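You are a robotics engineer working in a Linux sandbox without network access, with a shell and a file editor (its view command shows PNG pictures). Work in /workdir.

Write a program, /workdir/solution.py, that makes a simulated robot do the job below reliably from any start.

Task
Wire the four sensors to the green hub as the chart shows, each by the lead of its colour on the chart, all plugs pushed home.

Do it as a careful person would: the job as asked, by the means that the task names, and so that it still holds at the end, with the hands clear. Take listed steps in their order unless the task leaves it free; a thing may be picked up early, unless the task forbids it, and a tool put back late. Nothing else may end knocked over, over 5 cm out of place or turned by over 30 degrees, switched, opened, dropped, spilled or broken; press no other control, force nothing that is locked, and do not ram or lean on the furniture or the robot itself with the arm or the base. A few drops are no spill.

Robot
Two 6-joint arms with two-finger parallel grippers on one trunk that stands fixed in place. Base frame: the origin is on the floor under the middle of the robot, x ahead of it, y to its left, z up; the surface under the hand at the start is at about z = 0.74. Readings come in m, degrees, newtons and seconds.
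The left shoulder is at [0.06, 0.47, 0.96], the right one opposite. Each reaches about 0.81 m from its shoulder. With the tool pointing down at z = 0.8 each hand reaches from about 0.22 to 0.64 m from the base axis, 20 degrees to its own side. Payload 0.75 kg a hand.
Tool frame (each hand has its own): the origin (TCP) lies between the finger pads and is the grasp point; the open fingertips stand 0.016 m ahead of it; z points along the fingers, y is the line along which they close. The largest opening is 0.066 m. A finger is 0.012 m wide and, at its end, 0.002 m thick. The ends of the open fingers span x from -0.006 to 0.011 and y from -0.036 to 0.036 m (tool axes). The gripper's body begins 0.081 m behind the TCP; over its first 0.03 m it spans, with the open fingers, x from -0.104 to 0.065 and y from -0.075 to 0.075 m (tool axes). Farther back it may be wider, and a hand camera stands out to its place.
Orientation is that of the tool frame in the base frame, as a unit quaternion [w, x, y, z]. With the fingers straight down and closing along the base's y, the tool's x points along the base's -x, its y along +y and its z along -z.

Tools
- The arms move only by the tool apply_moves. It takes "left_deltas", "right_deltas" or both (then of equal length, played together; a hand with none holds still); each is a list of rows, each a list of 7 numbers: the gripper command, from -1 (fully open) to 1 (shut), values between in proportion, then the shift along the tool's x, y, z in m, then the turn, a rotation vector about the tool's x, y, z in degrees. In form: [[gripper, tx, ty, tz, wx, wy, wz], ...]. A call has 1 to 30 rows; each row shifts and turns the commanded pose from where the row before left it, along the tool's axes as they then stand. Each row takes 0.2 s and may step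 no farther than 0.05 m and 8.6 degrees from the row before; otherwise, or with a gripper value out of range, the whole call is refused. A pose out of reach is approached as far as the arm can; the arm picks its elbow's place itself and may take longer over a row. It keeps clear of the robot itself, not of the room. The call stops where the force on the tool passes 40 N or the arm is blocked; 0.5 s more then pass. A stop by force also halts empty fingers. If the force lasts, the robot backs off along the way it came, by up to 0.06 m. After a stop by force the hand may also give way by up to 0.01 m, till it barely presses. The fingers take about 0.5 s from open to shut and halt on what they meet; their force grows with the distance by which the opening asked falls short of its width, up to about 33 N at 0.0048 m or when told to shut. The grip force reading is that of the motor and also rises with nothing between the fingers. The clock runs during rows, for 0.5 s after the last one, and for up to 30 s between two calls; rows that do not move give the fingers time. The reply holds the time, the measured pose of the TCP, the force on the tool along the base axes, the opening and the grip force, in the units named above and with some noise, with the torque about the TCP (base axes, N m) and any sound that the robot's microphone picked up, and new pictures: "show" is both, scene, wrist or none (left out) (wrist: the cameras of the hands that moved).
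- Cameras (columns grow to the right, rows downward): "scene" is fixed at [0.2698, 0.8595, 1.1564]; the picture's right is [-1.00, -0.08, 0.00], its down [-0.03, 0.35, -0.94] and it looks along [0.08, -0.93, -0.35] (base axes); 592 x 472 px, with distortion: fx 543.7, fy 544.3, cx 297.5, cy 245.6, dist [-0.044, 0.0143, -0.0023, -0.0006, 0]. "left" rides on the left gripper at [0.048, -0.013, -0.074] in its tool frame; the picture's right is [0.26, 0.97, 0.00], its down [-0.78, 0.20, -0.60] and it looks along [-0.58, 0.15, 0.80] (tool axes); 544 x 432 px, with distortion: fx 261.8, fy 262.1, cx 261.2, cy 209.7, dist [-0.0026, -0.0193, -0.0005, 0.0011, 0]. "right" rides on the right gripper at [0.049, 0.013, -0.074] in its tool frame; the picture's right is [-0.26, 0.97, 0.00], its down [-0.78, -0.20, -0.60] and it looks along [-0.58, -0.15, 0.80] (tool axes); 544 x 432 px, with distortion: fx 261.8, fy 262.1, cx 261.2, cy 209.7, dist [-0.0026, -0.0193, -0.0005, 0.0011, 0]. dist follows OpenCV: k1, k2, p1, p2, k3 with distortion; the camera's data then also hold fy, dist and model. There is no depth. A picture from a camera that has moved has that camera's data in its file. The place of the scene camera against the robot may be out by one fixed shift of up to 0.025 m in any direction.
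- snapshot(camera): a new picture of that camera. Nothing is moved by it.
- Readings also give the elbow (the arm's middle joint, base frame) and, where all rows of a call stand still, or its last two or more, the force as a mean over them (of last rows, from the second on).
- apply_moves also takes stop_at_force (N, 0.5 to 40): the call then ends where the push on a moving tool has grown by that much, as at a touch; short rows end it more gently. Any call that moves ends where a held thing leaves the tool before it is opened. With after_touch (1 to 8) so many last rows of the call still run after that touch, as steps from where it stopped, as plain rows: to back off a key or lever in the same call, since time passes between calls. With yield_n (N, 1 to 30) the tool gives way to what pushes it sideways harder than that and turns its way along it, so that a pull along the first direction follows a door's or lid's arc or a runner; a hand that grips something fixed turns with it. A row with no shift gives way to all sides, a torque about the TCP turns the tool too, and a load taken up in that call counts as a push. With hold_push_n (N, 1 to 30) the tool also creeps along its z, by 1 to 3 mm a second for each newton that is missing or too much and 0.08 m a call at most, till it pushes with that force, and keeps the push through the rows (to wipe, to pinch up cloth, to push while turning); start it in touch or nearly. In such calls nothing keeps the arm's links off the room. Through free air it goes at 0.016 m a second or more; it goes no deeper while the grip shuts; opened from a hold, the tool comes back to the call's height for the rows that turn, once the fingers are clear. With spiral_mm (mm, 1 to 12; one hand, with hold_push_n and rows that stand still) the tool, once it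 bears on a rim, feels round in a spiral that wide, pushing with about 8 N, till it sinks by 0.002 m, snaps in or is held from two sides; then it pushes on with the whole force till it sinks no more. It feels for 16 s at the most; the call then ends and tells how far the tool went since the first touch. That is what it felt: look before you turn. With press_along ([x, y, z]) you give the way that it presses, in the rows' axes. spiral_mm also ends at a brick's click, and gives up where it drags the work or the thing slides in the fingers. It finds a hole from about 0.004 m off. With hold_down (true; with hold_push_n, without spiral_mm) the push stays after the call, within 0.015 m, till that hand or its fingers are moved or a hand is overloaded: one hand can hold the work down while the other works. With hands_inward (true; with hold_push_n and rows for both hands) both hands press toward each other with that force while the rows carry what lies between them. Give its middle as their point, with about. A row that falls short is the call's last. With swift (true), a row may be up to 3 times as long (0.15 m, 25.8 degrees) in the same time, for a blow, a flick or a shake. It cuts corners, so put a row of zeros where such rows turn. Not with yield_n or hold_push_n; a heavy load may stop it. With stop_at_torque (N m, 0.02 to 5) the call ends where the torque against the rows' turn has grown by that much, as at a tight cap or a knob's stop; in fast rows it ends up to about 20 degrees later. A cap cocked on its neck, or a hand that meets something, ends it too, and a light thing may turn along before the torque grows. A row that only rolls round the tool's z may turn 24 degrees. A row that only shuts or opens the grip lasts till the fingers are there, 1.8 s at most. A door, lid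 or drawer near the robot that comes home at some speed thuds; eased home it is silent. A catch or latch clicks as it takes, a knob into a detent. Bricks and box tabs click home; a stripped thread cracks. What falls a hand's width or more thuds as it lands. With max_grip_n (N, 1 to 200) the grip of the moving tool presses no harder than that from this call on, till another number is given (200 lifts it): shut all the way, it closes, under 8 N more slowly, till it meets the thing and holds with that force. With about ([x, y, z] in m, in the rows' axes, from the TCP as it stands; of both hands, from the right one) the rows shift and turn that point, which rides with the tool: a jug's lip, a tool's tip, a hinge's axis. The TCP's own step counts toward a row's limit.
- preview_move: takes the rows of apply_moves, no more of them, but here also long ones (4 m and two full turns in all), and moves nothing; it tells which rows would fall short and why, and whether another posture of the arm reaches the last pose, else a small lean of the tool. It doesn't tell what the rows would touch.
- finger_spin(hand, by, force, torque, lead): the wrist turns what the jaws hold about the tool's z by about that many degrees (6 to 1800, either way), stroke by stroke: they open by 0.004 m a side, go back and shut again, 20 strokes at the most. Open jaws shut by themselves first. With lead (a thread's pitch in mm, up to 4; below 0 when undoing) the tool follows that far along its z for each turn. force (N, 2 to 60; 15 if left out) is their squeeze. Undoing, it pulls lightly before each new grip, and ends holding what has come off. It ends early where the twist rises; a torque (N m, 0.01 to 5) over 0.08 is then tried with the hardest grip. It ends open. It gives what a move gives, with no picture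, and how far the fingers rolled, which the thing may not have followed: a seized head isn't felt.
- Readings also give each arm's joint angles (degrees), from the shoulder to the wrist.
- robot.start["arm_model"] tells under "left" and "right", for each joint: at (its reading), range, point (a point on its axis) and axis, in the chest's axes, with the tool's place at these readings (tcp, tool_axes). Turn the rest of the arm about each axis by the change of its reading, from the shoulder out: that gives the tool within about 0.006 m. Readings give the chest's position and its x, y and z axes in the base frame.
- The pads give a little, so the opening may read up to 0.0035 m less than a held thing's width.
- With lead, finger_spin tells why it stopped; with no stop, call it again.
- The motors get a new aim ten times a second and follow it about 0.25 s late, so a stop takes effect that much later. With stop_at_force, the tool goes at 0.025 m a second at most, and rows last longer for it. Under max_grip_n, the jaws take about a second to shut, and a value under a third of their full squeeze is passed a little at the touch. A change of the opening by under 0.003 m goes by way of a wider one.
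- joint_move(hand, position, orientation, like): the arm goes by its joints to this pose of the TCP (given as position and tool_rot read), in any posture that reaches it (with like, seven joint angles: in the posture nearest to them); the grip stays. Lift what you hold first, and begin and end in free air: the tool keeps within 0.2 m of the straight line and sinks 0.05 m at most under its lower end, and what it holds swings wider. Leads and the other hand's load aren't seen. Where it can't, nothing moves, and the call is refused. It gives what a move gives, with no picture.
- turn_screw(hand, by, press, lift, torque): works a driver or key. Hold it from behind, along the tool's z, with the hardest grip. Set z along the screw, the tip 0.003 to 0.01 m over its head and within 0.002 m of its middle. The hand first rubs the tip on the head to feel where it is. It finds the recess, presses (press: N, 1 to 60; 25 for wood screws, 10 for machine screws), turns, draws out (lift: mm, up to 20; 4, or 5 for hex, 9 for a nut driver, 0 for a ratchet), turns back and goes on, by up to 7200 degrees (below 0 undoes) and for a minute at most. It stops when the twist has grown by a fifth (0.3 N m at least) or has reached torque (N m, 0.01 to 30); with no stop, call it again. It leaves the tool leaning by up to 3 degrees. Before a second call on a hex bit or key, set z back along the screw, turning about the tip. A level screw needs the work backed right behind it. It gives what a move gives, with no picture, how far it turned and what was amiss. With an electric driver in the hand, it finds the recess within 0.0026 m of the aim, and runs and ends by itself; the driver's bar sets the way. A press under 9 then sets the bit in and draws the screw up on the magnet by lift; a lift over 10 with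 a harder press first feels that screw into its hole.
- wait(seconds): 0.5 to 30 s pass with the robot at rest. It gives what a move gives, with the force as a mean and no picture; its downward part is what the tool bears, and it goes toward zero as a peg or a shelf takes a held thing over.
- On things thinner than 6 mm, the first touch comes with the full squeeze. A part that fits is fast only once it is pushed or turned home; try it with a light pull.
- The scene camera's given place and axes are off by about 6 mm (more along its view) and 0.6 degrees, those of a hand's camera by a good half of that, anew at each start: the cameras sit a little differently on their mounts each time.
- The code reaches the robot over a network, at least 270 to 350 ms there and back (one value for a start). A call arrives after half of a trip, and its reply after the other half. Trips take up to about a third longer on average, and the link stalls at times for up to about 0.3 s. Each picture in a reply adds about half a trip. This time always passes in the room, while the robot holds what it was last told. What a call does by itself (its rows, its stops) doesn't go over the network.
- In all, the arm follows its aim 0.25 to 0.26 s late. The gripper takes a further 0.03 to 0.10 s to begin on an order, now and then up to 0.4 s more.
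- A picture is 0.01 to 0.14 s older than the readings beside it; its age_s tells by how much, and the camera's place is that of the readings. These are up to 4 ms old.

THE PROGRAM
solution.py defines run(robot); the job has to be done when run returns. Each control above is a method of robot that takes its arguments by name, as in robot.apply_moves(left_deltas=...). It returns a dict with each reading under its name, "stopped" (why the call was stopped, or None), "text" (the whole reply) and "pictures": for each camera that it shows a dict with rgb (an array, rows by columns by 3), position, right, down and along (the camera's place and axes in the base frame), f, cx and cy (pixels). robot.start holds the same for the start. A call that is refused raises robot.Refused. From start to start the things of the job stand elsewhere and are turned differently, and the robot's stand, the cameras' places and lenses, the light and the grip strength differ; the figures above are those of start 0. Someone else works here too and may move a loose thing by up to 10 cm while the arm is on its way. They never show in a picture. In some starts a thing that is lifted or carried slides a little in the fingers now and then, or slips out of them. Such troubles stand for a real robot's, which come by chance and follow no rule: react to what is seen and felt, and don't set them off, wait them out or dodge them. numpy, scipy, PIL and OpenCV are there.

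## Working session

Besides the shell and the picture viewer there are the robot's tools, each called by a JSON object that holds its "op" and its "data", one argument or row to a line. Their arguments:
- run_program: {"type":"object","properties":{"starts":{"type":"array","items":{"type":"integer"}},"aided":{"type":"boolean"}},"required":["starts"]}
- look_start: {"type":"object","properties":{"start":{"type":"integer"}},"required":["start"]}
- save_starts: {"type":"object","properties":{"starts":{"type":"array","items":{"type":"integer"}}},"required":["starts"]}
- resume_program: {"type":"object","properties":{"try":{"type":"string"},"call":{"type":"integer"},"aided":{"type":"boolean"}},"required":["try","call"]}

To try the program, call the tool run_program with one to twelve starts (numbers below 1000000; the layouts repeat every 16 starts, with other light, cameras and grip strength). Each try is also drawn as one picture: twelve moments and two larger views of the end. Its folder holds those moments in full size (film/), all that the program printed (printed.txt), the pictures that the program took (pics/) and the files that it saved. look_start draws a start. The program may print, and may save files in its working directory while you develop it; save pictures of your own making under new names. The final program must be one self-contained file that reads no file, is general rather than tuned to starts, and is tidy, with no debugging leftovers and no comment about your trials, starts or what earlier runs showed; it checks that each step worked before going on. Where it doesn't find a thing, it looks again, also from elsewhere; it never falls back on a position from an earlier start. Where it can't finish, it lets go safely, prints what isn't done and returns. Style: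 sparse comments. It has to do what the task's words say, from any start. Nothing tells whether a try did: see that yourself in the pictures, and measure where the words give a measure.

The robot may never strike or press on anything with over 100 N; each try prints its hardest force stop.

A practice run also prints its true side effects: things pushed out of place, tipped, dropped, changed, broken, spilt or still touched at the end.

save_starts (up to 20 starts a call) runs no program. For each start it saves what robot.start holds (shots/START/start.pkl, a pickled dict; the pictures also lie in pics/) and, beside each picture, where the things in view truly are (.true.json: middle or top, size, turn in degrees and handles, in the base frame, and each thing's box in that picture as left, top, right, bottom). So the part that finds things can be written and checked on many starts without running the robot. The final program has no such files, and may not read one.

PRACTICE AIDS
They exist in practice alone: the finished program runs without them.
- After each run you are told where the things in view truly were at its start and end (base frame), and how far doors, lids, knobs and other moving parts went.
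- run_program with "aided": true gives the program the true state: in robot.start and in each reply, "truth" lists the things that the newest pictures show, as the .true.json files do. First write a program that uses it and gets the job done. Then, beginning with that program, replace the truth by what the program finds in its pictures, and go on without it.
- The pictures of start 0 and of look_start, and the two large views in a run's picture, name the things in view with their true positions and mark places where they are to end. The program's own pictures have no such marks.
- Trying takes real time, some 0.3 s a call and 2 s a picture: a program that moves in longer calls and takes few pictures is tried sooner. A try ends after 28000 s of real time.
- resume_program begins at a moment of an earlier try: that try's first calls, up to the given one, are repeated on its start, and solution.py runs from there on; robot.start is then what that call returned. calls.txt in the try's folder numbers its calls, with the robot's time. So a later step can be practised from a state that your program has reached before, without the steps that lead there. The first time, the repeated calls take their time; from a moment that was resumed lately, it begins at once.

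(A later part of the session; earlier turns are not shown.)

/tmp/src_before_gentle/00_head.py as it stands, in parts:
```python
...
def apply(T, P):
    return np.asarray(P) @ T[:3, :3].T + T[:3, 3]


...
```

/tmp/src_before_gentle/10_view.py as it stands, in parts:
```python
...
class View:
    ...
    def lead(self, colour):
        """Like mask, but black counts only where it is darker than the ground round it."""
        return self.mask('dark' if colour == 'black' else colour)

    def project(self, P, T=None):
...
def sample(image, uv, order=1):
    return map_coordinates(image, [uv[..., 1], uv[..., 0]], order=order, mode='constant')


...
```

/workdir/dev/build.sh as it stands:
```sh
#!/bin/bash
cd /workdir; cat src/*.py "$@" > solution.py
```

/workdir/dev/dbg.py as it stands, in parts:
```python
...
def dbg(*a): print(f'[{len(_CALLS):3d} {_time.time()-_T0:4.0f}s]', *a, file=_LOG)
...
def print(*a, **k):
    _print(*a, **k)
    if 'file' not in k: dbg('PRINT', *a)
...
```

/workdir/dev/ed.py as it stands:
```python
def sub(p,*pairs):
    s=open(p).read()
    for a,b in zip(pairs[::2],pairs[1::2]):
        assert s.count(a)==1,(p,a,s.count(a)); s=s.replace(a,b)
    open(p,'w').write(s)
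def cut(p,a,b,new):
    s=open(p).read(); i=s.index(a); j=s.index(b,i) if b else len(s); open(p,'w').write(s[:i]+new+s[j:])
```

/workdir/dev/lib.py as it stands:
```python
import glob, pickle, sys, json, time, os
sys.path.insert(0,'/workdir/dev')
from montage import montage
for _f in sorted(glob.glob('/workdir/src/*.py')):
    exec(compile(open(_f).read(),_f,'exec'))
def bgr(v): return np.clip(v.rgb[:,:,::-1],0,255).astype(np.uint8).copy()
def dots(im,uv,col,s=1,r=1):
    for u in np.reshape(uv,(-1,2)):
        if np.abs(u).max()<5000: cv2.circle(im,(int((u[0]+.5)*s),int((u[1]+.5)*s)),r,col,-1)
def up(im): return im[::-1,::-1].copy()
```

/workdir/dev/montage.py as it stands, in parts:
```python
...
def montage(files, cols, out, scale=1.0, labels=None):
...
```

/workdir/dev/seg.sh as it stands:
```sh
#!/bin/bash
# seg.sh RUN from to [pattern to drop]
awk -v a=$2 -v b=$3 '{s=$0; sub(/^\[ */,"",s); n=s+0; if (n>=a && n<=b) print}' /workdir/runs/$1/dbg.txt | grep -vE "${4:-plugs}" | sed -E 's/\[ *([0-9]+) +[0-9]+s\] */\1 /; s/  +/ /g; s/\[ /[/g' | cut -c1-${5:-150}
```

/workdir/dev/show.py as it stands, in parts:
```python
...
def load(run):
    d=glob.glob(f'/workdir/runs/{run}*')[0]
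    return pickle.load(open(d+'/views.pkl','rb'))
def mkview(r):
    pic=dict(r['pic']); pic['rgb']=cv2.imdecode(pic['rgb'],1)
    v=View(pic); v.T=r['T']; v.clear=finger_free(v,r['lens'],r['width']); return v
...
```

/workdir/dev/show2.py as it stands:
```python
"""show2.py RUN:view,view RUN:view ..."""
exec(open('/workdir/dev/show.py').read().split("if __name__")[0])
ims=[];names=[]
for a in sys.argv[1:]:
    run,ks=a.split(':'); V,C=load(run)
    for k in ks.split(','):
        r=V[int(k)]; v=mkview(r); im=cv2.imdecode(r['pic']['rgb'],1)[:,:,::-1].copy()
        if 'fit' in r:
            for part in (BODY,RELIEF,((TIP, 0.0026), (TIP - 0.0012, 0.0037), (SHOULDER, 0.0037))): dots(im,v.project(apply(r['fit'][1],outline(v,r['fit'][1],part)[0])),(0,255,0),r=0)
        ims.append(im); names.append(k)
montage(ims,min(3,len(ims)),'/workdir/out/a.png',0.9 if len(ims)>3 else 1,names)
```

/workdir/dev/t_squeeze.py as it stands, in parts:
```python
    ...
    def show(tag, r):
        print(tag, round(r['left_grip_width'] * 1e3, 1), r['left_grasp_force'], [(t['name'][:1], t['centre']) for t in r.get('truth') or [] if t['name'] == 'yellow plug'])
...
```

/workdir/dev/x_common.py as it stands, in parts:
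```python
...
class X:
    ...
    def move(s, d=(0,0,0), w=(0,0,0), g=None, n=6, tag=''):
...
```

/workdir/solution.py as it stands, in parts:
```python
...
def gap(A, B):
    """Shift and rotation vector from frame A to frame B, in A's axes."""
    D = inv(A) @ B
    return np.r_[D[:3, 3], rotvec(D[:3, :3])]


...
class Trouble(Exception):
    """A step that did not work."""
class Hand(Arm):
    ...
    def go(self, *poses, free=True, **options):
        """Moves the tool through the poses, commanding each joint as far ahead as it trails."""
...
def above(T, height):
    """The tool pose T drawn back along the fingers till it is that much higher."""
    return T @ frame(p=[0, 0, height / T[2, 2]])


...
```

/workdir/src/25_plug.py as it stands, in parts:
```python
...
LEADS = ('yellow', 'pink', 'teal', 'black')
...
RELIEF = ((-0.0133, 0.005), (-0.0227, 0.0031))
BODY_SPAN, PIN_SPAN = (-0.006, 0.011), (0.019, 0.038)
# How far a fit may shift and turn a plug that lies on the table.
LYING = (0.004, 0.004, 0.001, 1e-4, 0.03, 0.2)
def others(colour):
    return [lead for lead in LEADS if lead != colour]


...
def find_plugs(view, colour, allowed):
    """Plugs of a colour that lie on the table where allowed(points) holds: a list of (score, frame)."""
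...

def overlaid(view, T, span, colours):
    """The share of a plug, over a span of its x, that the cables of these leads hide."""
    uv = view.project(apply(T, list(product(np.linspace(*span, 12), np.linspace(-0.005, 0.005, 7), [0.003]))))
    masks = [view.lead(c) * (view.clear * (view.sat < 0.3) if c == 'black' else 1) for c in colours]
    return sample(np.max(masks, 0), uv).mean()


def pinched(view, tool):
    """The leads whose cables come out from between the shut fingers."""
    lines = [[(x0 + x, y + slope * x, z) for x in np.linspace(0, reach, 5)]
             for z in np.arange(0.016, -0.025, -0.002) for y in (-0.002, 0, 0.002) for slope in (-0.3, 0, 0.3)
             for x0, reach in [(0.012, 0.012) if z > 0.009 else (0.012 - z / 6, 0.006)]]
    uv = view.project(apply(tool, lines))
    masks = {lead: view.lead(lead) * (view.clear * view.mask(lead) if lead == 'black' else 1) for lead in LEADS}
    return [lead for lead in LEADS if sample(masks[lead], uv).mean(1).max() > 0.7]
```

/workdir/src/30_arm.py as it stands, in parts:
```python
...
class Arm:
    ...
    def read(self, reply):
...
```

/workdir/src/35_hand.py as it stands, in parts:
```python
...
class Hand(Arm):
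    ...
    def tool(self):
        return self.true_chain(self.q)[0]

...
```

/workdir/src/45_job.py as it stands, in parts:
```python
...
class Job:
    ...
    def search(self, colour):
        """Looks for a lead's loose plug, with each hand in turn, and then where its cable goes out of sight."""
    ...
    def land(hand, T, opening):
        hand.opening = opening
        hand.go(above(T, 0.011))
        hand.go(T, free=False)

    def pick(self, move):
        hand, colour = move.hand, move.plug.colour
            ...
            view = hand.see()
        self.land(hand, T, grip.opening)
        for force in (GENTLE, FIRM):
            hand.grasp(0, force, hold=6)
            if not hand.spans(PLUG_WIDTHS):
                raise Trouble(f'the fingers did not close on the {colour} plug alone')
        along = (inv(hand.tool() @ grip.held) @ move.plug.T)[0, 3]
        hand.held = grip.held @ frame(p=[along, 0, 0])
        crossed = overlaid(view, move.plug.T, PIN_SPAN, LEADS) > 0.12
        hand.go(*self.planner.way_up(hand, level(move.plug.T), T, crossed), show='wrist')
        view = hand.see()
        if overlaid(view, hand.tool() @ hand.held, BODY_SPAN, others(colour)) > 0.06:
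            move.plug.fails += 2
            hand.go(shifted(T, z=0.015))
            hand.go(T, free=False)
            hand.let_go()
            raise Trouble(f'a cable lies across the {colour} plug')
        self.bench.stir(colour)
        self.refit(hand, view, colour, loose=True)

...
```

{"op": "run_program", "data": {
  "starts": [93,87,88,89,94,96],
  "aided": true
}}

```text
start 93: the program ran to its end; ended at 960 s after 333 calls; force stops 0; side effects: none; picture: runs/034_start93/film.png
truly, at the start (base frame, m): pink lead middle [0.267, 0.176, 0.742]; pink plug middle [0.291, 0.042, 0.747], turned -159.0 degrees; pink plug middle [0.336, 0.059, 0.747], turned -159.0 degrees; teal lead middle [0.382, -0.235, 0.743]; teal plug middle [0.4, -0.099, 0.748], turned 162.0 degrees; teal plug middle [0.445, -0.114, 0.748], turned -17.0 degrees; yellow lead middle [0.484, 0.207, 0.743]; yellow plug middle [0.427, 0.1, 0.748], turned -38.0 degrees; yellow plug middle [0.465, 0.07, 0.748], turned -37.0 degrees; black lead middle [0.381, -0.165, 0.747]; black plug middle [0.3, -0.06, 0.748], turned -145.0 degrees; black plug middle [0.34, -0.033, 0.748], turned -145.0 degrees
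truly, at the end (base frame, m): pink lead middle [0.385, 0.126, 0.764]; pink plug middle [0.504, 0.011, 0.782], turned 90.0 degrees; pink plug middle [0.504, 0.245, 0.782], turned -91.0 degrees; teal lead middle [0.406, 0.019, 0.765]; teal plug middle [0.504, 0.144, 0.782], turned -85.0 degrees; teal plug middle [0.504, -0.073, 0.782], turned 77.0 degrees; yellow lead middle [0.384, -0.062, 0.766]; yellow plug middle [0.504, -0.165, 0.782], turned -86.0 degrees; yellow plug middle [0.504, 0.053, 0.782], turned 96.0 degrees; black lead middle [0.386, -0.142, 0.764]; black plug middle [0.504, -0.031, 0.782], turned 95.0 degrees; black plug middle [0.504, -0.265, 0.782], turned -119.0 degrees; trial cell middle [0.399, -0.554, 0.756], turned -90.0 degrees; trial cell middle [0.399, -0.596, 0.756], turned -90.0 degrees; sliding gripper head middle [0.555, -0.568, 0.828], slid to 0.0 (shut 0.0, open 0.149); round lot divider middle [0.399, -0.638, 0.756], turned -90.0 degrees
truly, parts that move: sliding gripper head slides from 0 (shut) to 149 (open) mm: 0 at the start, 0 to 0 on the way, 0 at the end; brown mailer right inner wall turns from 90 (shut) to 0 (open) degrees: -0 at the start, -0 to -0 on the way, -0 at the end; brown mailer right front ear turns from 90 (shut) to 0 (open) degrees: -0 at the start, -0 to -0 on the way, -0 at the end
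the yellow plug is not in its socket
All eight plugs are home.

start 87: the program ran to its end; ended at 954 s after 331 calls; force stops 0; side effects: none; picture: runs/034_start87/film.png
truly, at the start (base frame, m): pink lead middle [0.32, 0.261, 0.743]; pink plug middle [0.293, 0.127, 0.748], turned 178.0 degrees; pink plug middle [0.341, 0.126, 0.748], turned 1.0 degrees; teal lead middle [0.404, -0.107, 0.743]; teal plug middle [0.397, 0.029, 0.748], turned 172.0 degrees; teal plug middle [0.444, 0.025, 0.748], turned 165.0 degrees; yellow lead middle [0.468, 0.238, 0.743]; yellow plug middle [0.408, 0.117, 0.748], turned -17.0 degrees; yellow plug middle [0.454, 0.102, 0.748], turned -18.0 degrees; black lead middle [0.362, -0.219, 0.744]; black plug middle [0.313, -0.09, 0.748], turned 13.0 degrees; black plug middle [0.365, -0.083, 0.748], turned -18.0 degrees
truly, at the end (base frame, m): pink lead middle [0.385, 0.228, 0.761]; pink plug middle [0.504, 0.112, 0.782], turned -93.0 degrees; pink plug middle [0.504, 0.345, 0.782], turned -113.0 degrees; teal lead middle [0.383, 0.126, 0.764]; teal plug middle [0.504, 0.245, 0.782], turned -58.0 degrees; teal plug middle [0.504, 0.027, 0.782], turned 91.0 degrees; yellow lead middle [0.396, 0.065, 0.765]; yellow plug middle [0.504, -0.065, 0.782], turned -95.0 degrees; yellow plug middle [0.504, 0.153, 0.782], turned 91.0 degrees; black lead middle [0.385, -0.049, 0.762]; black plug middle [0.504, 0.069, 0.783], turned -152.0 degrees; black plug middle [0.504, -0.165, 0.782], turned -97.0 degrees; trial cell middle [0.399, -0.454, 0.756], turned -90.0 degrees; trial cell middle [0.399, -0.496, 0.756], turned -90.0 degrees; round lot divider middle [0.399, -0.538, 0.756], turned -90.0 degrees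; sliding gripper head middle [0.555, -0.468, 0.828], slid to 0.0 (shut 0.0, open 0.149)
truly, parts that move: sliding gripper head slides from 0 (shut) to 149 (open) mm: 0 at the start, 0 to 0 on the way, 0 at the end
the pink plug is no longer where it was seen
the teal plug is no longer where it was seen
All eight plugs are home.

start 88: the program ran to its end; ended at 1805 s after 560 calls; force stops 0; side effects: none; picture: runs/034_start88/film.png
truly, at the start (base frame, m): pink lead middle [0.331, 0.275, 0.743]; pink plug middle [0.291, 0.145, 0.748], turned 173.0 degrees; pink plug middle [0.339, 0.139, 0.748], turned -5.0 degrees; teal lead middle [0.458, -0.249, 0.743]; teal plug middle [0.435, -0.114, 0.748], turned 179.0 degrees; teal plug middle [0.483, -0.115, 0.748], turned 1.0 degrees; yellow lead middle [0.451, 0.168, 0.743]; yellow plug middle [0.363, 0.065, 0.748], turned -31.0 degrees; yellow plug middle [0.403, 0.039, 0.748], turned -32.0 degrees; black lead middle [0.331, -0.229, 0.743]; black plug middle [0.281, -0.102, 0.748], turned -169.0 degrees; black plug middle [0.328, -0.092, 0.748], turned -170.0 degrees
truly, at the end (base frame, m): pink lead middle [0.386, 0.18, 0.76]; pink plug middle [0.504, 0.061, 0.782], turned -92.0 degrees; pink plug middle [0.504, 0.295, 0.782], turned 119.0 degrees; teal lead middle [0.391, 0.065, 0.768]; teal plug middle [0.504, 0.195, 0.782], turned -87.0 degrees; teal plug middle [0.504, -0.024, 0.782], turned 83.0 degrees; yellow lead middle [0.43, 0.017, 0.784]; yellow plug middle [0.504, -0.114, 0.782], turned -91.0 degrees; yellow plug middle [0.504, 0.103, 0.781], turned 97.0 degrees; black lead middle [0.385, -0.099, 0.762]; black plug middle [0.504, 0.019, 0.782], turned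 -90.0 degrees; black plug middle [0.505, -0.215, 0.782], turned 83.0 degrees; trial cell middle [0.399, -0.504, 0.756], turned -90.0 degrees; trial cell middle [0.399, -0.546, 0.756], turned -90.0 degrees; round lot divider middle [0.399, -0.588, 0.756], turned -90.0 degrees; sliding gripper head middle [0.555, -0.518, 0.828], slid to 0.0 (shut 0.0, open 0.149)
truly, parts that move: sliding gripper head slides from 0 (shut) to 149 (open) mm: 0 at the start, 0 to 0 on the way, 0 at the end; brown mailer right inner wall turns from 90 (shut) to 0 (open) degrees: -0 at the start, -0 to -0 on the way, -0 at the end; brown mailer right wall top turns from 90 (shut) to 0 (open) degrees: -0 at the start, -0 to -0 on the way, -0 at the end
the black plug is no longer where it was seen
the yellow plug is no longer where it was seen
the yellow plug is no longer where it was seen
the yellow plug is no longer where it was seen
the fingers did not close on the yellow plug alone
the fingers did not close on the black plug alone
All eight plugs are home.

start 89: the program ran to its end; ended at 895 s after 316 calls; force stops 0; side effects: none; picture: runs/034_start89/film.png
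truly, at the start (base frame, m): pink lead middle [0.279, 0.183, 0.743]; pink plug middle [0.301, 0.048, 0.748], turned -161.0 degrees; pink plug middle [0.346, 0.064, 0.748], turned -173.0 degrees; teal lead middle [0.458, -0.12, 0.743]; teal plug middle [0.437, 0.014, 0.748], turned 179.0 degrees; teal plug middle [0.484, 0.014, 0.748], turned 1.0 degrees; yellow lead middle [0.468, 0.292, 0.743]; yellow plug middle [0.403, 0.175, 0.748], turned -22.0 degrees; yellow plug middle [0.447, 0.156, 0.748], turned -23.0 degrees; black lead middle [0.39, -0.14, 0.743]; black plug middle [0.353, -0.009, 0.748], turned -175.0 degrees; black plug middle [0.401, -0.004, 0.748], turned -176.0 degrees; address label middle [0.572, 0.59, 0.815], turned -90.0 degrees; label feeder middle [0.62, 0.59, 0.777], turned -90.0 degrees; wiring chart middle [0.748, 0.044, 0.873], turned -97.0 degrees
truly, at the end (base frame, m): pink lead middle [0.385, 0.177, 0.761]; pink plug middle [0.504, 0.061, 0.782], turned 91.0 degrees; teal lead middle [0.383, 0.07, 0.765]; teal plug middle [0.504, 0.194, 0.782], turned 90.0 degrees; teal plug middle [0.504, -0.022, 0.782], turned -90.0 degrees; yellow lead middle [0.39, 0.012, 0.763]; yellow plug middle [0.504, -0.114, 0.782], turned -92.0 degrees; yellow plug middle [0.504, 0.103, 0.782], turned 132.0 degrees; black lead middle [0.386, -0.097, 0.761]; black plug middle [0.504, 0.019, 0.783], turned -172.0 degrees; black plug middle [0.504, -0.215, 0.782], turned 79.0 degrees; trial cell middle [0.399, -0.504, 0.756], turned -90.0 degrees; trial cell middle [0.399, -0.546, 0.756], turned -90.0 degrees; round lot divider middle [0.399, -0.588, 0.756], turned -90.0 degrees; sliding gripper head middle [0.555, -0.518, 0.828], slid to 0.0 (shut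 0.0, open 0.149); trial cell middle [0.399, -0.63, 0.756], turned -90.0 degrees
truly, parts that move: sliding gripper head slides from 0 (shut) to 149 (open) mm: 0 at the start, 0 to 0 on the way, 0 at the end; brown mailer right inner wall turns from 90 (shut) to 0 (open) degrees: -0 at the start, -0 to -0 on the way, -0 at the end
the black plug is no longer where it was seen
All eight plugs are home.

start 94: the program ran to its end; ended at 916 s after 332 calls; force stops 0; side effects: none; picture: runs/034_start94/film.png
truly, at the start (base frame, m): pink lead middle [0.297, 0.186, 0.743]; pink plug middle [0.276, 0.051, 0.748], turned -179.0 degrees; pink plug middle [0.324, 0.052, 0.748], turned 3.0 degrees; teal lead middle [0.462, -0.186, 0.743]; teal plug middle [0.396, -0.07, 0.748], turned -157.0 degrees; teal plug middle [0.44, -0.051, 0.748], turned 25.0 degrees; yellow lead middle [0.42, 0.273, 0.743]; yellow plug middle [0.431, 0.137, 0.748], turned 21.0 degrees; yellow plug middle [0.477, 0.149, 0.748], turned 15.0 degrees; black lead middle [0.369, -0.287, 0.743]; black plug middle [0.289, -0.177, 0.748], turned -155.0 degrees; black plug middle [0.332, -0.156, 0.748], turned -155.0 degrees
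truly, at the end (base frame, m): pink lead middle [0.425, 0.094, 0.771]; pink plug middle [0.504, 0.011, 0.782], turned 97.0 degrees; pink plug middle [0.504, 0.245, 0.782], turned 93.0 degrees; teal lead middle [0.387, 0.016, 0.761]; teal plug middle [0.504, 0.145, 0.782], turned -87.0 degrees; teal plug middle [0.504, -0.073, 0.782], turned 93.0 degrees; yellow lead middle [0.386, -0.037, 0.764]; yellow plug middle [0.504, -0.164, 0.782], turned -91.0 degrees; yellow plug middle [0.504, 0.053, 0.783], turned 86.0 degrees; black lead middle [0.385, -0.149, 0.763]; black plug middle [0.504, -0.031, 0.782], turned 102.0 degrees; black plug middle [0.504, -0.265, 0.782], turned -158.0 degrees; trial cell middle [0.399, -0.554, 0.756], turned -90.0 degrees; trial cell middle [0.399, -0.596, 0.756], turned -90.0 degrees; address label middle [0.572, 0.54, 0.815], turned -90.0 degrees; sliding gripper head middle [0.555, -0.568, 0.828], slid to 0.0 (shut 0.0, open 0.149)
truly, parts that move: sliding gripper head slides from 0 (shut) to 149 (open) mm: 0 at the start, 0 to 0 on the way, 0 at the end; brown mailer right inner wall turns from 90 (shut) to 0 (open) degrees: -0 at the start, -0 to -0 on the way, -0 at the end; brown mailer right front ear turns from 90 (shut) to 0 (open) degrees: -0 at the start, -0 to -0 on the way, -0 at the end
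the black plug is no longer where it was seen
All eight plugs are home.

start 96: the program ran to its end; ended at 1362 s after 447 calls; force stops 0; side effects: none; picture: runs/034_start96/film.png
truly, at the start (base frame, m): pink lead middle [0.291, 0.34, 0.743]; pink plug middle [0.3, 0.204, 0.748], turned -167.0 degrees; pink plug middle [0.346, 0.216, 0.748], turned 26.0 degrees; teal lead middle [0.475, -0.114, 0.743]; teal plug middle [0.409, -0.006, 0.748], turned -143.0 degrees; teal plug middle [0.447, 0.023, 0.748], turned 38.0 degrees; yellow lead middle [0.375, 0.243, 0.743]; yellow plug middle [0.384, 0.107, 0.748], turned 16.0 degrees; yellow plug middle [0.43, 0.118, 0.748], turned 15.0 degrees; black lead middle [0.263, -0.176, 0.742]; black plug middle [0.305, -0.046, 0.747], turned -28.0 degrees; black plug middle [0.347, -0.069, 0.747], turned -28.0 degrees; address label middle [0.572, 0.64, 0.815], turned -90.0 degrees; label feeder middle [0.62, 0.64, 0.777], turned -90.0 degrees; wiring chart middle [0.748, -0.023, 0.873], turned -96.0 degrees; brown mailer right inner wall middle [0.459, 0.741, 0.741], turned to -0.0 degrees (shut 90.0, open 0.0)
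truly, at the end (base frame, m): pink lead middle [0.385, 0.22, 0.761]; pink plug middle [0.504, 0.112, 0.783], turned -85.0 degrees; pink plug middle [0.504, 0.344, 0.781], turned -101.0 degrees; teal lead middle [0.415, 0.115, 0.768]; teal plug middle [0.504, 0.027, 0.782], turned -91.0 degrees; teal plug middle [0.504, 0.244, 0.782], turned 88.0 degrees; yellow lead middle [0.405, 0.057, 0.772]; yellow plug middle [0.504, -0.065, 0.782], turned 101.0 degrees; yellow plug middle [0.504, 0.153, 0.781], turned -52.0 degrees; black lead middle [0.385, -0.049, 0.763]; black plug middle [0.504, 0.069, 0.783], turned -93.0 degrees; black plug middle [0.504, -0.165, 0.782], turned -92.0 degrees; trial cell middle [0.399, -0.454, 0.756], turned -90.0 degrees; trial cell middle [0.399, -0.496, 0.756], turned -90.0 degrees; round lot divider middle [0.399, -0.538, 0.756], turned -90.0 degrees; sliding gripper head middle [0.555, -0.468, 0.828], slid to 0.0 (shut 0.0, open 0.149)
truly, parts that move: brown mailer right inner wall turns from 90 (shut) to 0 (open) degrees: -0 at the start, -0 to -0 on the way, -0 at the end; sliding gripper head slides from 0 (shut) to 149 (open) mm: 0 at the start, 0 to 0 on the way, 0 at the end
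the fingers do not hold the yellow cable alone
the yellow cable is not where it was seen
the yellow plug is no longer where it was seen
the fingers do not hold the yellow cable alone
the yellow cable cannot be gripped
the yellow cable cannot be gripped
the yellow cable is not where it was seen
the fingers do not hold the yellow cable alone
All eight plugs are home.
```

```bash
cd /workdir && grep -H "crossed" runs/034_*/dbg.txt | sed 's/runs.//; s/.dbg.txt//' && cat > dev/crossed.py <<'E'
exec(open('/workdir/dev/show.py').read().split("if __name__")[0])
import re
ims=[];names=[]
for f in sorted(sum((glob.glob(f'/workdir/runs/{p}*/dbg.txt') for p in sys.argv[1:]),[])):
    ks=[int(k) for k in re.findall(r'\(crossed\) view (\d+)',open(f).read())]
    if not ks: continue
    run=f.split('/')[-2]; V,C=load(run)
    for k in ks:
        for j in (k-1,k,k+1):
            im=cv2.imdecode(V[j]['pic']['rgb'],1)[:,:,::-1].copy()
            ims.append(im[60:260,160:380]); names.append(f'{run.split("start")[1]}:{j}')
montage(ims,6,'/workdir/out/a.png',1.0,names)
E
python3 dev/crossed.py 034
```

```text
034_start89:[248  596s] PRINT (crossed) view 79 3 [-6. 40. 16.]
034_start89:[283  659s] PRINT (crossed) view 89 3 [ -5. -25.  15.]
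034_start93:[158  455s] PRINT (crossed) view 60 3 [ -9. -25.  14.]
034_start93:[187  516s] PRINT (crossed) view 68 3 [-38.  14.  15.]
034_start93:[240  648s] PRINT (crossed) view 89 3 [-11. -39.  15.]
034_start94:[167  428s] PRINT (crossed) view 59 3 [-29.  29.  14.]
```

View /workdir/out/a.png

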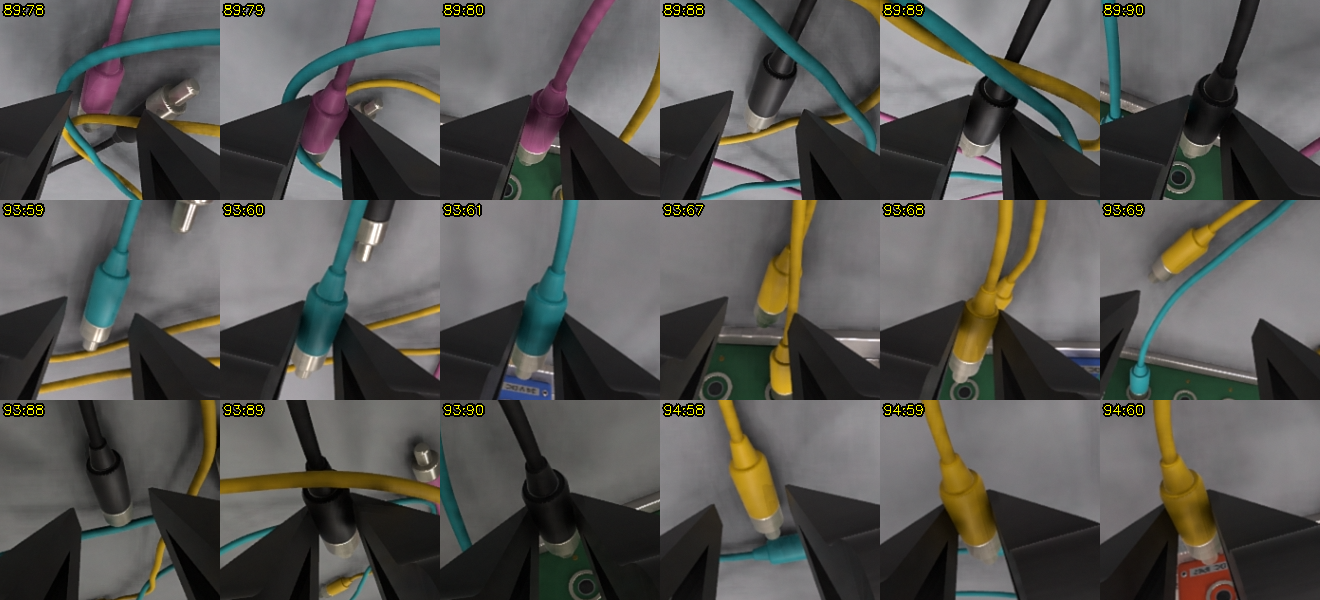

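```bash
cd /workdir && dev/seg.sh 034_start93 178 192 "plugs" 130 && python3 dev/show2.py 034_start93:66,67,68 && cat > dev/mine_pin3.py <<'E'
exec(open('/workdir/dev/show.py').read().split("if __name__")[0])
import multiprocessing as mp
def ov(view,T,x0,x1,h,colours,z=0.003):
    uv = view.project(apply(T, list(product(np.linspace(x0,x1, 12), np.linspace(-h, h, 7), [z]))))
    masks = [view.lead(c) * (view.clear * (view.sat < 0.3) if c == 'black' else 1) for c in colours]
    return sample(np.max(masks, 0), uv).mean()
def one(f):
    run=f.split('/')[-2]; V,C=pickle.load(open(f,'rb')); res=[]
    for k,r in enumerate(V):
        if k and r['held'] is not None and V[k-1]['held'] is None and 'fit' in r:
            colour=r['fit'][0]; d=V[k-1]; v=mkview(d)
            tip=apply(d['tool'],[0,0,0.03])
            P=find_plugs(v,colour,lambda P:np.linalg.norm(P[:,:2]-tip[:2],axis=1)<0.03)
            if not P: continue
            T=min(P,key=lambda p:np.linalg.norm(p[1][:2,3]-tip[:2]))[1]
            res.append((run[-2:]+':%d'%k,ov(v,T,0.019,0.038,0.005,LEADS),ov(v,T,0.016,0.034,0.002,others(colour),0.002),ov(v,T,0.016,0.035,0.002,others(colour),0.0),ov(v,T,0.016,0.032,0.002,others(colour),0.003)))
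    return res
if __name__=='__main__':
    fs=[f for f in sorted(glob.glob('/workdir/runs/*/views.pkl')) if f.split('/')[-2][:3]>='019']
    R=sum(mp.Pool(2).map(one,fs),[]); R.sort(key=lambda r:-r[2])
    rid='58:96 55:86 71:143 73:94 73:57 62:76 48:277 64:72 56:120 40:118 83:88 45:97 78:73 61:98 89:79'.split()
    print('; '.join(f"{'*'*(r[0] in rid)}{r[0]} "+' '.join('%.2f'%x for x in r[1:]) for r in R if max(r[2:])>0.06 or r[0] in rid))
E
python3 dev/mine_pin3.py
```

```text
178 go [-23.5 155.9 83.3] [0.5 8.9 0.2] err [-0.2 -1. -0.6] [0.2 -0.1 0.1] F [16.8 -11.8 -5.4] w 24.0
179 go [-35. 155. 90.] [-60. 15. -0.] err [-0.8 -0.2 -0.7] [0. -0.1 -0.2] F [-14.9 9.3 -0.1] w 59.6
179 view 65 left edges 173 corr [-0.3 -0.4 -0.1]
179 INSPECT 0.155 -1.1
179 PLAN relay l yellow -65,64 h-9 f0 y-155 p26 r0 a0 o28
179 pick
180 go [-66.2 64.5 84.3] [-9.3 26. 0. ] err [1. 1.3 0.6] [-0.3 -0.3 0.3] F [-12.6 15.1 0.5] w 39.7
180 view 66 left edges 119 corr [-0.1 0.1 -0.2]
181 grasp (0.002, 8) w 3.7 gf 0.2
182 go [-64.8 65.5 40.3] [-19.6 26. 0. ] err [2.4 -3.4 6.5] [0.4 -0.9 0.4] F [-11.1 10.7 8. ] w 2.0
183 grasp (0.028,) w 27.5 gf 0.1
183 view 67 left edges 83 corr [-0. 0.3 -0.1]
184 go [-60.6 63.7 30.3] [-20.4 26. 0. ] err [-3.8 -9.7 9.1] [1.1 -0.5 -0.4] F [-10.7 6. 14.2] w 27.4
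185 go [-55.5 61.9 19.3] [-20.4 26. 0. ] err [-5.6 -10.3 11. ] [1.1 -0.9 0.4] F [-22.3 12.6 21.2] w 27.2
186 grasp (0, 8) w 14.4 gf 9.2
187 !! pop None
187 grasp (0, 200) w 13.7 gf 30.9
187 PRINT (crossed) view 68 3 [-38. 14. 15.]
188 go [-97.7 77.5 69.3] [-20.4 26. 0. ] err [0.9 8.1 -9.4] [-0.8 1.4 -0.3] F [10.8 -12.4 -5.6] w 13.7
188 view 68 left edges 80 corr [0.1 0.5 -0.2]
188 held [-4.2 -0.2 14.9] pitch 16.5 tip [-55. 71.3 9.4] h-19.1 el8.1
188 lay
189 go [-133.3 -23.9 36.1] [-0.5 16.5 0. ] err [1.7 3.1 -4.5] [-0.9 -0.5 -0.3] F [-6.6 11.6 5.1] w 13.7
190 go [-133.3 -23.9 21.1] [-0.5 16.5 0. ] err [1.9 -5.4 5.6] [1. -0.5 0.2] F [-3.5 6.1 4.6] w 13.7
191 grasp (0.03,) w 29.5 gf 0.2
192 go [-141.2 -29. 53.1] [-1.2 16.6 1.2] err [0.4 -2.3 0.6] [0.2 0. -0.3] F [11.8 -19.7 -7.4] w 29.6
*55:86 0.59 0.71 0.61 0.79; 53:117 0.55 0.65 0.58 0.75; *58:96 0.70 0.65 0.59 0.70; *71:143 0.57 0.63 0.53 0.68; *89:79 0.46 0.51 0.47 0.55; *48:277 0.37 0.44 0.41 0.49; *45:97 0.27 0.42 0.41 0.46; *61:98 0.25 0.38 0.37 0.43; *40:118 0.30 0.33 0.33 0.39; *83:88 0.28 0.30 0.30 0.34; *73:94 0.44 0.28 0.17 0.28; *78:73 0.27 0.27 0.26 0.31; *64:72 0.36 0.24 0.19 0.21; *73:57 0.44 0.24 0.19 0.20; *62:76 0.40 0.23 0.12 0.22; 48:296 0.15 0.20 0.13 0.23; 73:67 0.12 0.16 0.10 0.18; 53:111 0.13 0.16 0.16 0.18; 82:93 0.35 0.16 0.09 0.13; 67:128 0.27 0.15 0.08 0.13; 88:199 0.12 0.14 0.16 0.14; 67:54 0.43 0.12 0.12 0.13; 67:82 0.08 0.12 0.07 0.13; 53:199 0.05 0.11 0.09 0.11; 43:173 0.37 0.11 0.07 0.10; 93:89 0.30 0.11 0.00 0.09; *56:120 0.35 0.10 0.03 0.08; 82:46 0.40 0.09 0.07 0.09; 70:106 0.31 0.09 0.01 0.07; 63:87 0.12 0.09 0.05 0.09; 93:68 0.17 0.08 0.03 0.09; 59:66 0.08 0.07 0.07 0.06; 43:50 0.03 0.07 0.06 0.07; 71:120 0.03 0.06 0.05 0.07; 39:93 0.04 0.06 0.04 0.06
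```

View /workdir/out/a.png

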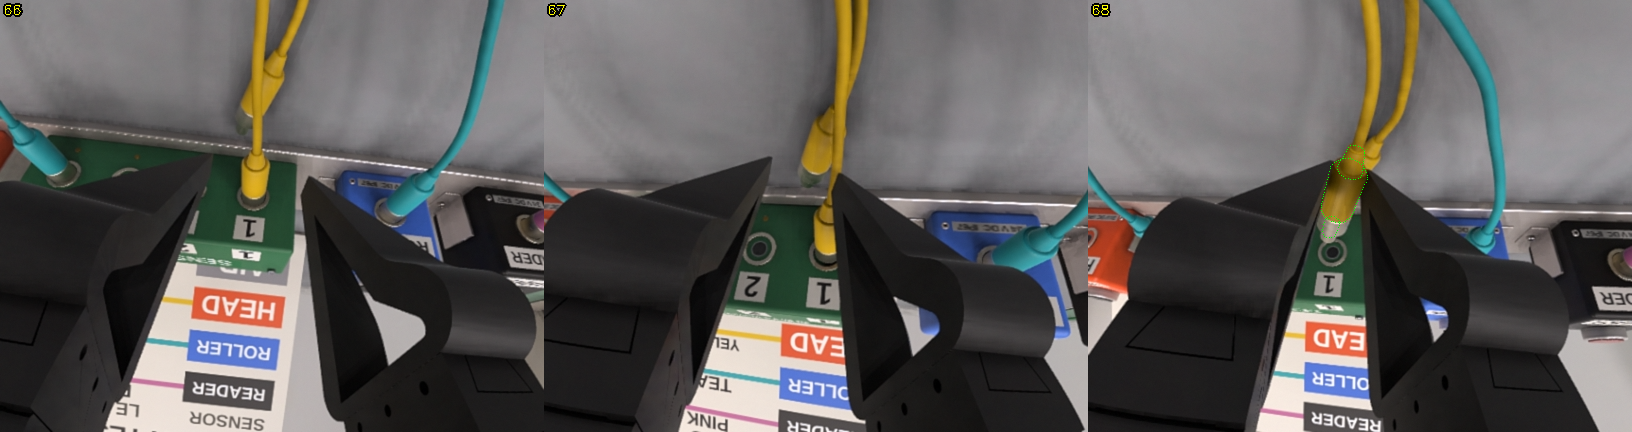

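```bash
cd /workdir && python3 - <<'E'
exec(open('/workdir/dev/ed.py').read())
sub('src/25_plug.py',
"BODY_SPAN, PIN_SPAN = (-0.006, 0.011), (0.019, 0.038)\n",
"""# Points on top of the body and of the pin.
BODY_TOP, PIN_TOP = (list(product(np.linspace(x0, x1, 12), np.linspace(-y, y, 7), [0.003]))
                     for x0, x1, y in ((-0.006, 0.011, 0.005), (0.016, 0.033, 0.002)))
""")
cut('src/25_plug.py','def overlaid(','def pinched(','''def overlaid(view, colour, P):
    """The share of these points on a plug that the cables of other leads hide."""
    masks = [view.lead(c) * (view.clear * (view.sat < 0.3) if c == 'black' else 1) for c in others(colour)]
    return sample(np.max(masks, 0), view.project(P)).mean()


''')
sub('src/45_job.py',
"overlaid(view, move.plug.T, PIN_SPAN, LEADS) > 0.12","overlaid(view, colour, apply(move.plug.T, PIN_TOP)) > 0.08",
"overlaid(view, hand.tool() @ hand.held, BODY_SPAN, others(colour)) > 0.06","overlaid(view, colour, apply(hand.tool() @ hand.held, BODY_TOP)) > 0.06")
E
cat > dev/mine_land.py <<'E'
import glob,re,numpy as np
rows=[]
for f in sorted(glob.glob('/workdir/runs/0[23]*/dbg.txt')):
    run=f.split('/')[-2]
    if run[:3]<'026': continue
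    L=open(f).read().split('\n'); kind=None
    for i,l in enumerate(L):
        if 'PLAN' in l: kind=l.split('PLAN')[1].split()[0]
        if re.search(r'grasp \((0|0\.001)(, \d+)?,?\)',l) and ' go ' in L[i-1] and 'reseat' not in ''.join(L[i-7:i]):
            num=lambda s:[float(x) for x in s.split()]
            B=re.findall(r'\[([^\]]*)\]',L[i-1]); e=num(B[3]); e0=num(re.findall(r'\[([^\]]*)\]',L[i-2])[3]) if ' go ' in L[i-2] else [0,0,0]
            j=i
            while j<len(L)-1 and 'PLAN' not in L[j] and 'SEARCH' not in L[j] and ' lay' not in L[j] and ' push' not in L[j]: j+=1
            ev=[re.sub(r'.*(PRINT the|!!)','',x)[:38] for x in L[i-3:j] if ('PRINT' in x and 'crossed' not in x) or '!!' in x]
            rows.append((np.linalg.norm(e),run[-3:],L[i][1:4],kind,e,e0,ev))
rows.sort(key=lambda r:-r[0]); print(len(rows),np.percentile([r[0] for r in rows],[50,75,90,95]).round(1))
for r in rows[:26]: print(round(r[0],1),*r[1:])
print([r[:4] for r in rows[26:] if any('pop' in e for e in r[6])])
E
python3 dev/mine_land.py
```

```text
273 [1.3 2.1 3.1 3.7]
16.1 t93 186 relay [-5.6, -10.3, 11.0] [-3.8, -9.7, 9.1] [' pop None']
8.2 t96 139 connect [5.0, -1.0, 6.4] [0.1, 2.5, -3.3] []
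5.2 t89 247 connect [3.7, -1.4, 3.3] [2.0, -0.5, 0.4] []
4.9 110 195 connect [0.9, -2.0, 4.4] [-1.2, -0.9, 0.5] []
4.2 t70 292 connect [2.7, 2.2, 2.4] [-1.1, -1.6, -0.9] []
4.2 t67 308 tug [3.4, 1.3, 2.0] [-2.2, -1.1, 0.2] []
4.0 t76 187 connect [2.0, 1.8, 3.0] [-1.0, -0.0, -1.4] []
3.9 t70 206 connect [0.6, 2.2, 3.2] [-0.1, -0.5, -0.2] []
3.9 t71 199 connect [1.7, 1.9, 2.9] [1.0, 0.7, 2.0] [' fingers did not close on the yellow p']
3.8 t73 125 connect [2.1, -2.4, 2.0] [0.5, -2.6, 2.7] []
3.7 t77  94 connect [2.3, -0.4, 2.9] [2.4, 0.5, -0.4] []
3.7 t71  60 connect [1.2, 2.0, 2.9] [-0.6, 0.2, -0.8] [' None stopped in row 7 (right hand): t', ' right hand was stopped: stopped in ro']
3.7 t76 247 connect [1.6, -2.0, 2.7] [0.7, -2.1, 3.2] []
3.7 t84 222 connect [0.3, -2.1, 3.0] [-0.5, -1.2, 1.1] []
3.6 t88 271 tug [2.0, -2.3, 2.0] [-1.5, -1.5, 0.6] []
3.5 t80 201 connect [1.0, 1.6, 3.0] [0.2, 0.5, -0.6] []
3.5 t82 240 connect [-0.9, 0.2, 3.4] [-0.9, 1.8, 1.8] []
3.5 t71 272 relay [1.9, 1.2, 2.7] [-0.9, -0.7, -0.8] [' fingers did not close on the teal plu']
3.5 t87 223 connect [1.4, 1.3, 2.9] [-1.4, 1.1, -0.2] []
3.4 t69 328 connect [1.7, -2.9, 0.5] [0.5, -1.2, -1.2] []
3.4 t89  61 connect [1.0, 1.6, 2.8] [-2.7, -2.5, -3.6] []
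3.4 t96 363 tug [1.2, 0.5, 3.1] [0.8, -0.1, 1.0] [' fingers do not hold the yellow cable ']
3.4 t93 210 connect [2.4, 2.2, 0.8] [-0.8, -0.5, -0.8] []
3.4 t88 452 connect [1.5, -1.3, 2.7] [0.5, -0.4, 0.6] [' fingers did not close on the black pl']
3.2 t87  27 connect [-2.1, 2.4, -0.6] [0.8, -1.1, 1.0] []
3.2 t69 221 connect [-1.7, -2.6, 0.9] [-0.6, 1.9, -1.5] []
[(np.float64(0.9486832980505139), 't67', '139', 'connect'), (np.float64(0.28284271247461906), 't79', '199', 'tug')]
```

```bash
cd /workdir && python3 - <<'E'
exec(open('/workdir/dev/ed.py').read())
sub('src/45_job.py',
"""        hand.go(above(T, 0.011))
        hand.go(T, free=False)

    def pick""",
"""        for P in (above(T, 0.011), T):
            hand.go(P, free=P is not T)
            if np.linalg.norm(gap(P, hand.tool())[:3]) > 0.01:
                raise Trouble(f'something is in the way of the {hand.side} hand')

    def pick""")
E
dev/build.sh dev/dbg.py && python3 -c "import ast;ast.parse(open('solution.py').read())"
```

```text
(no output)
```

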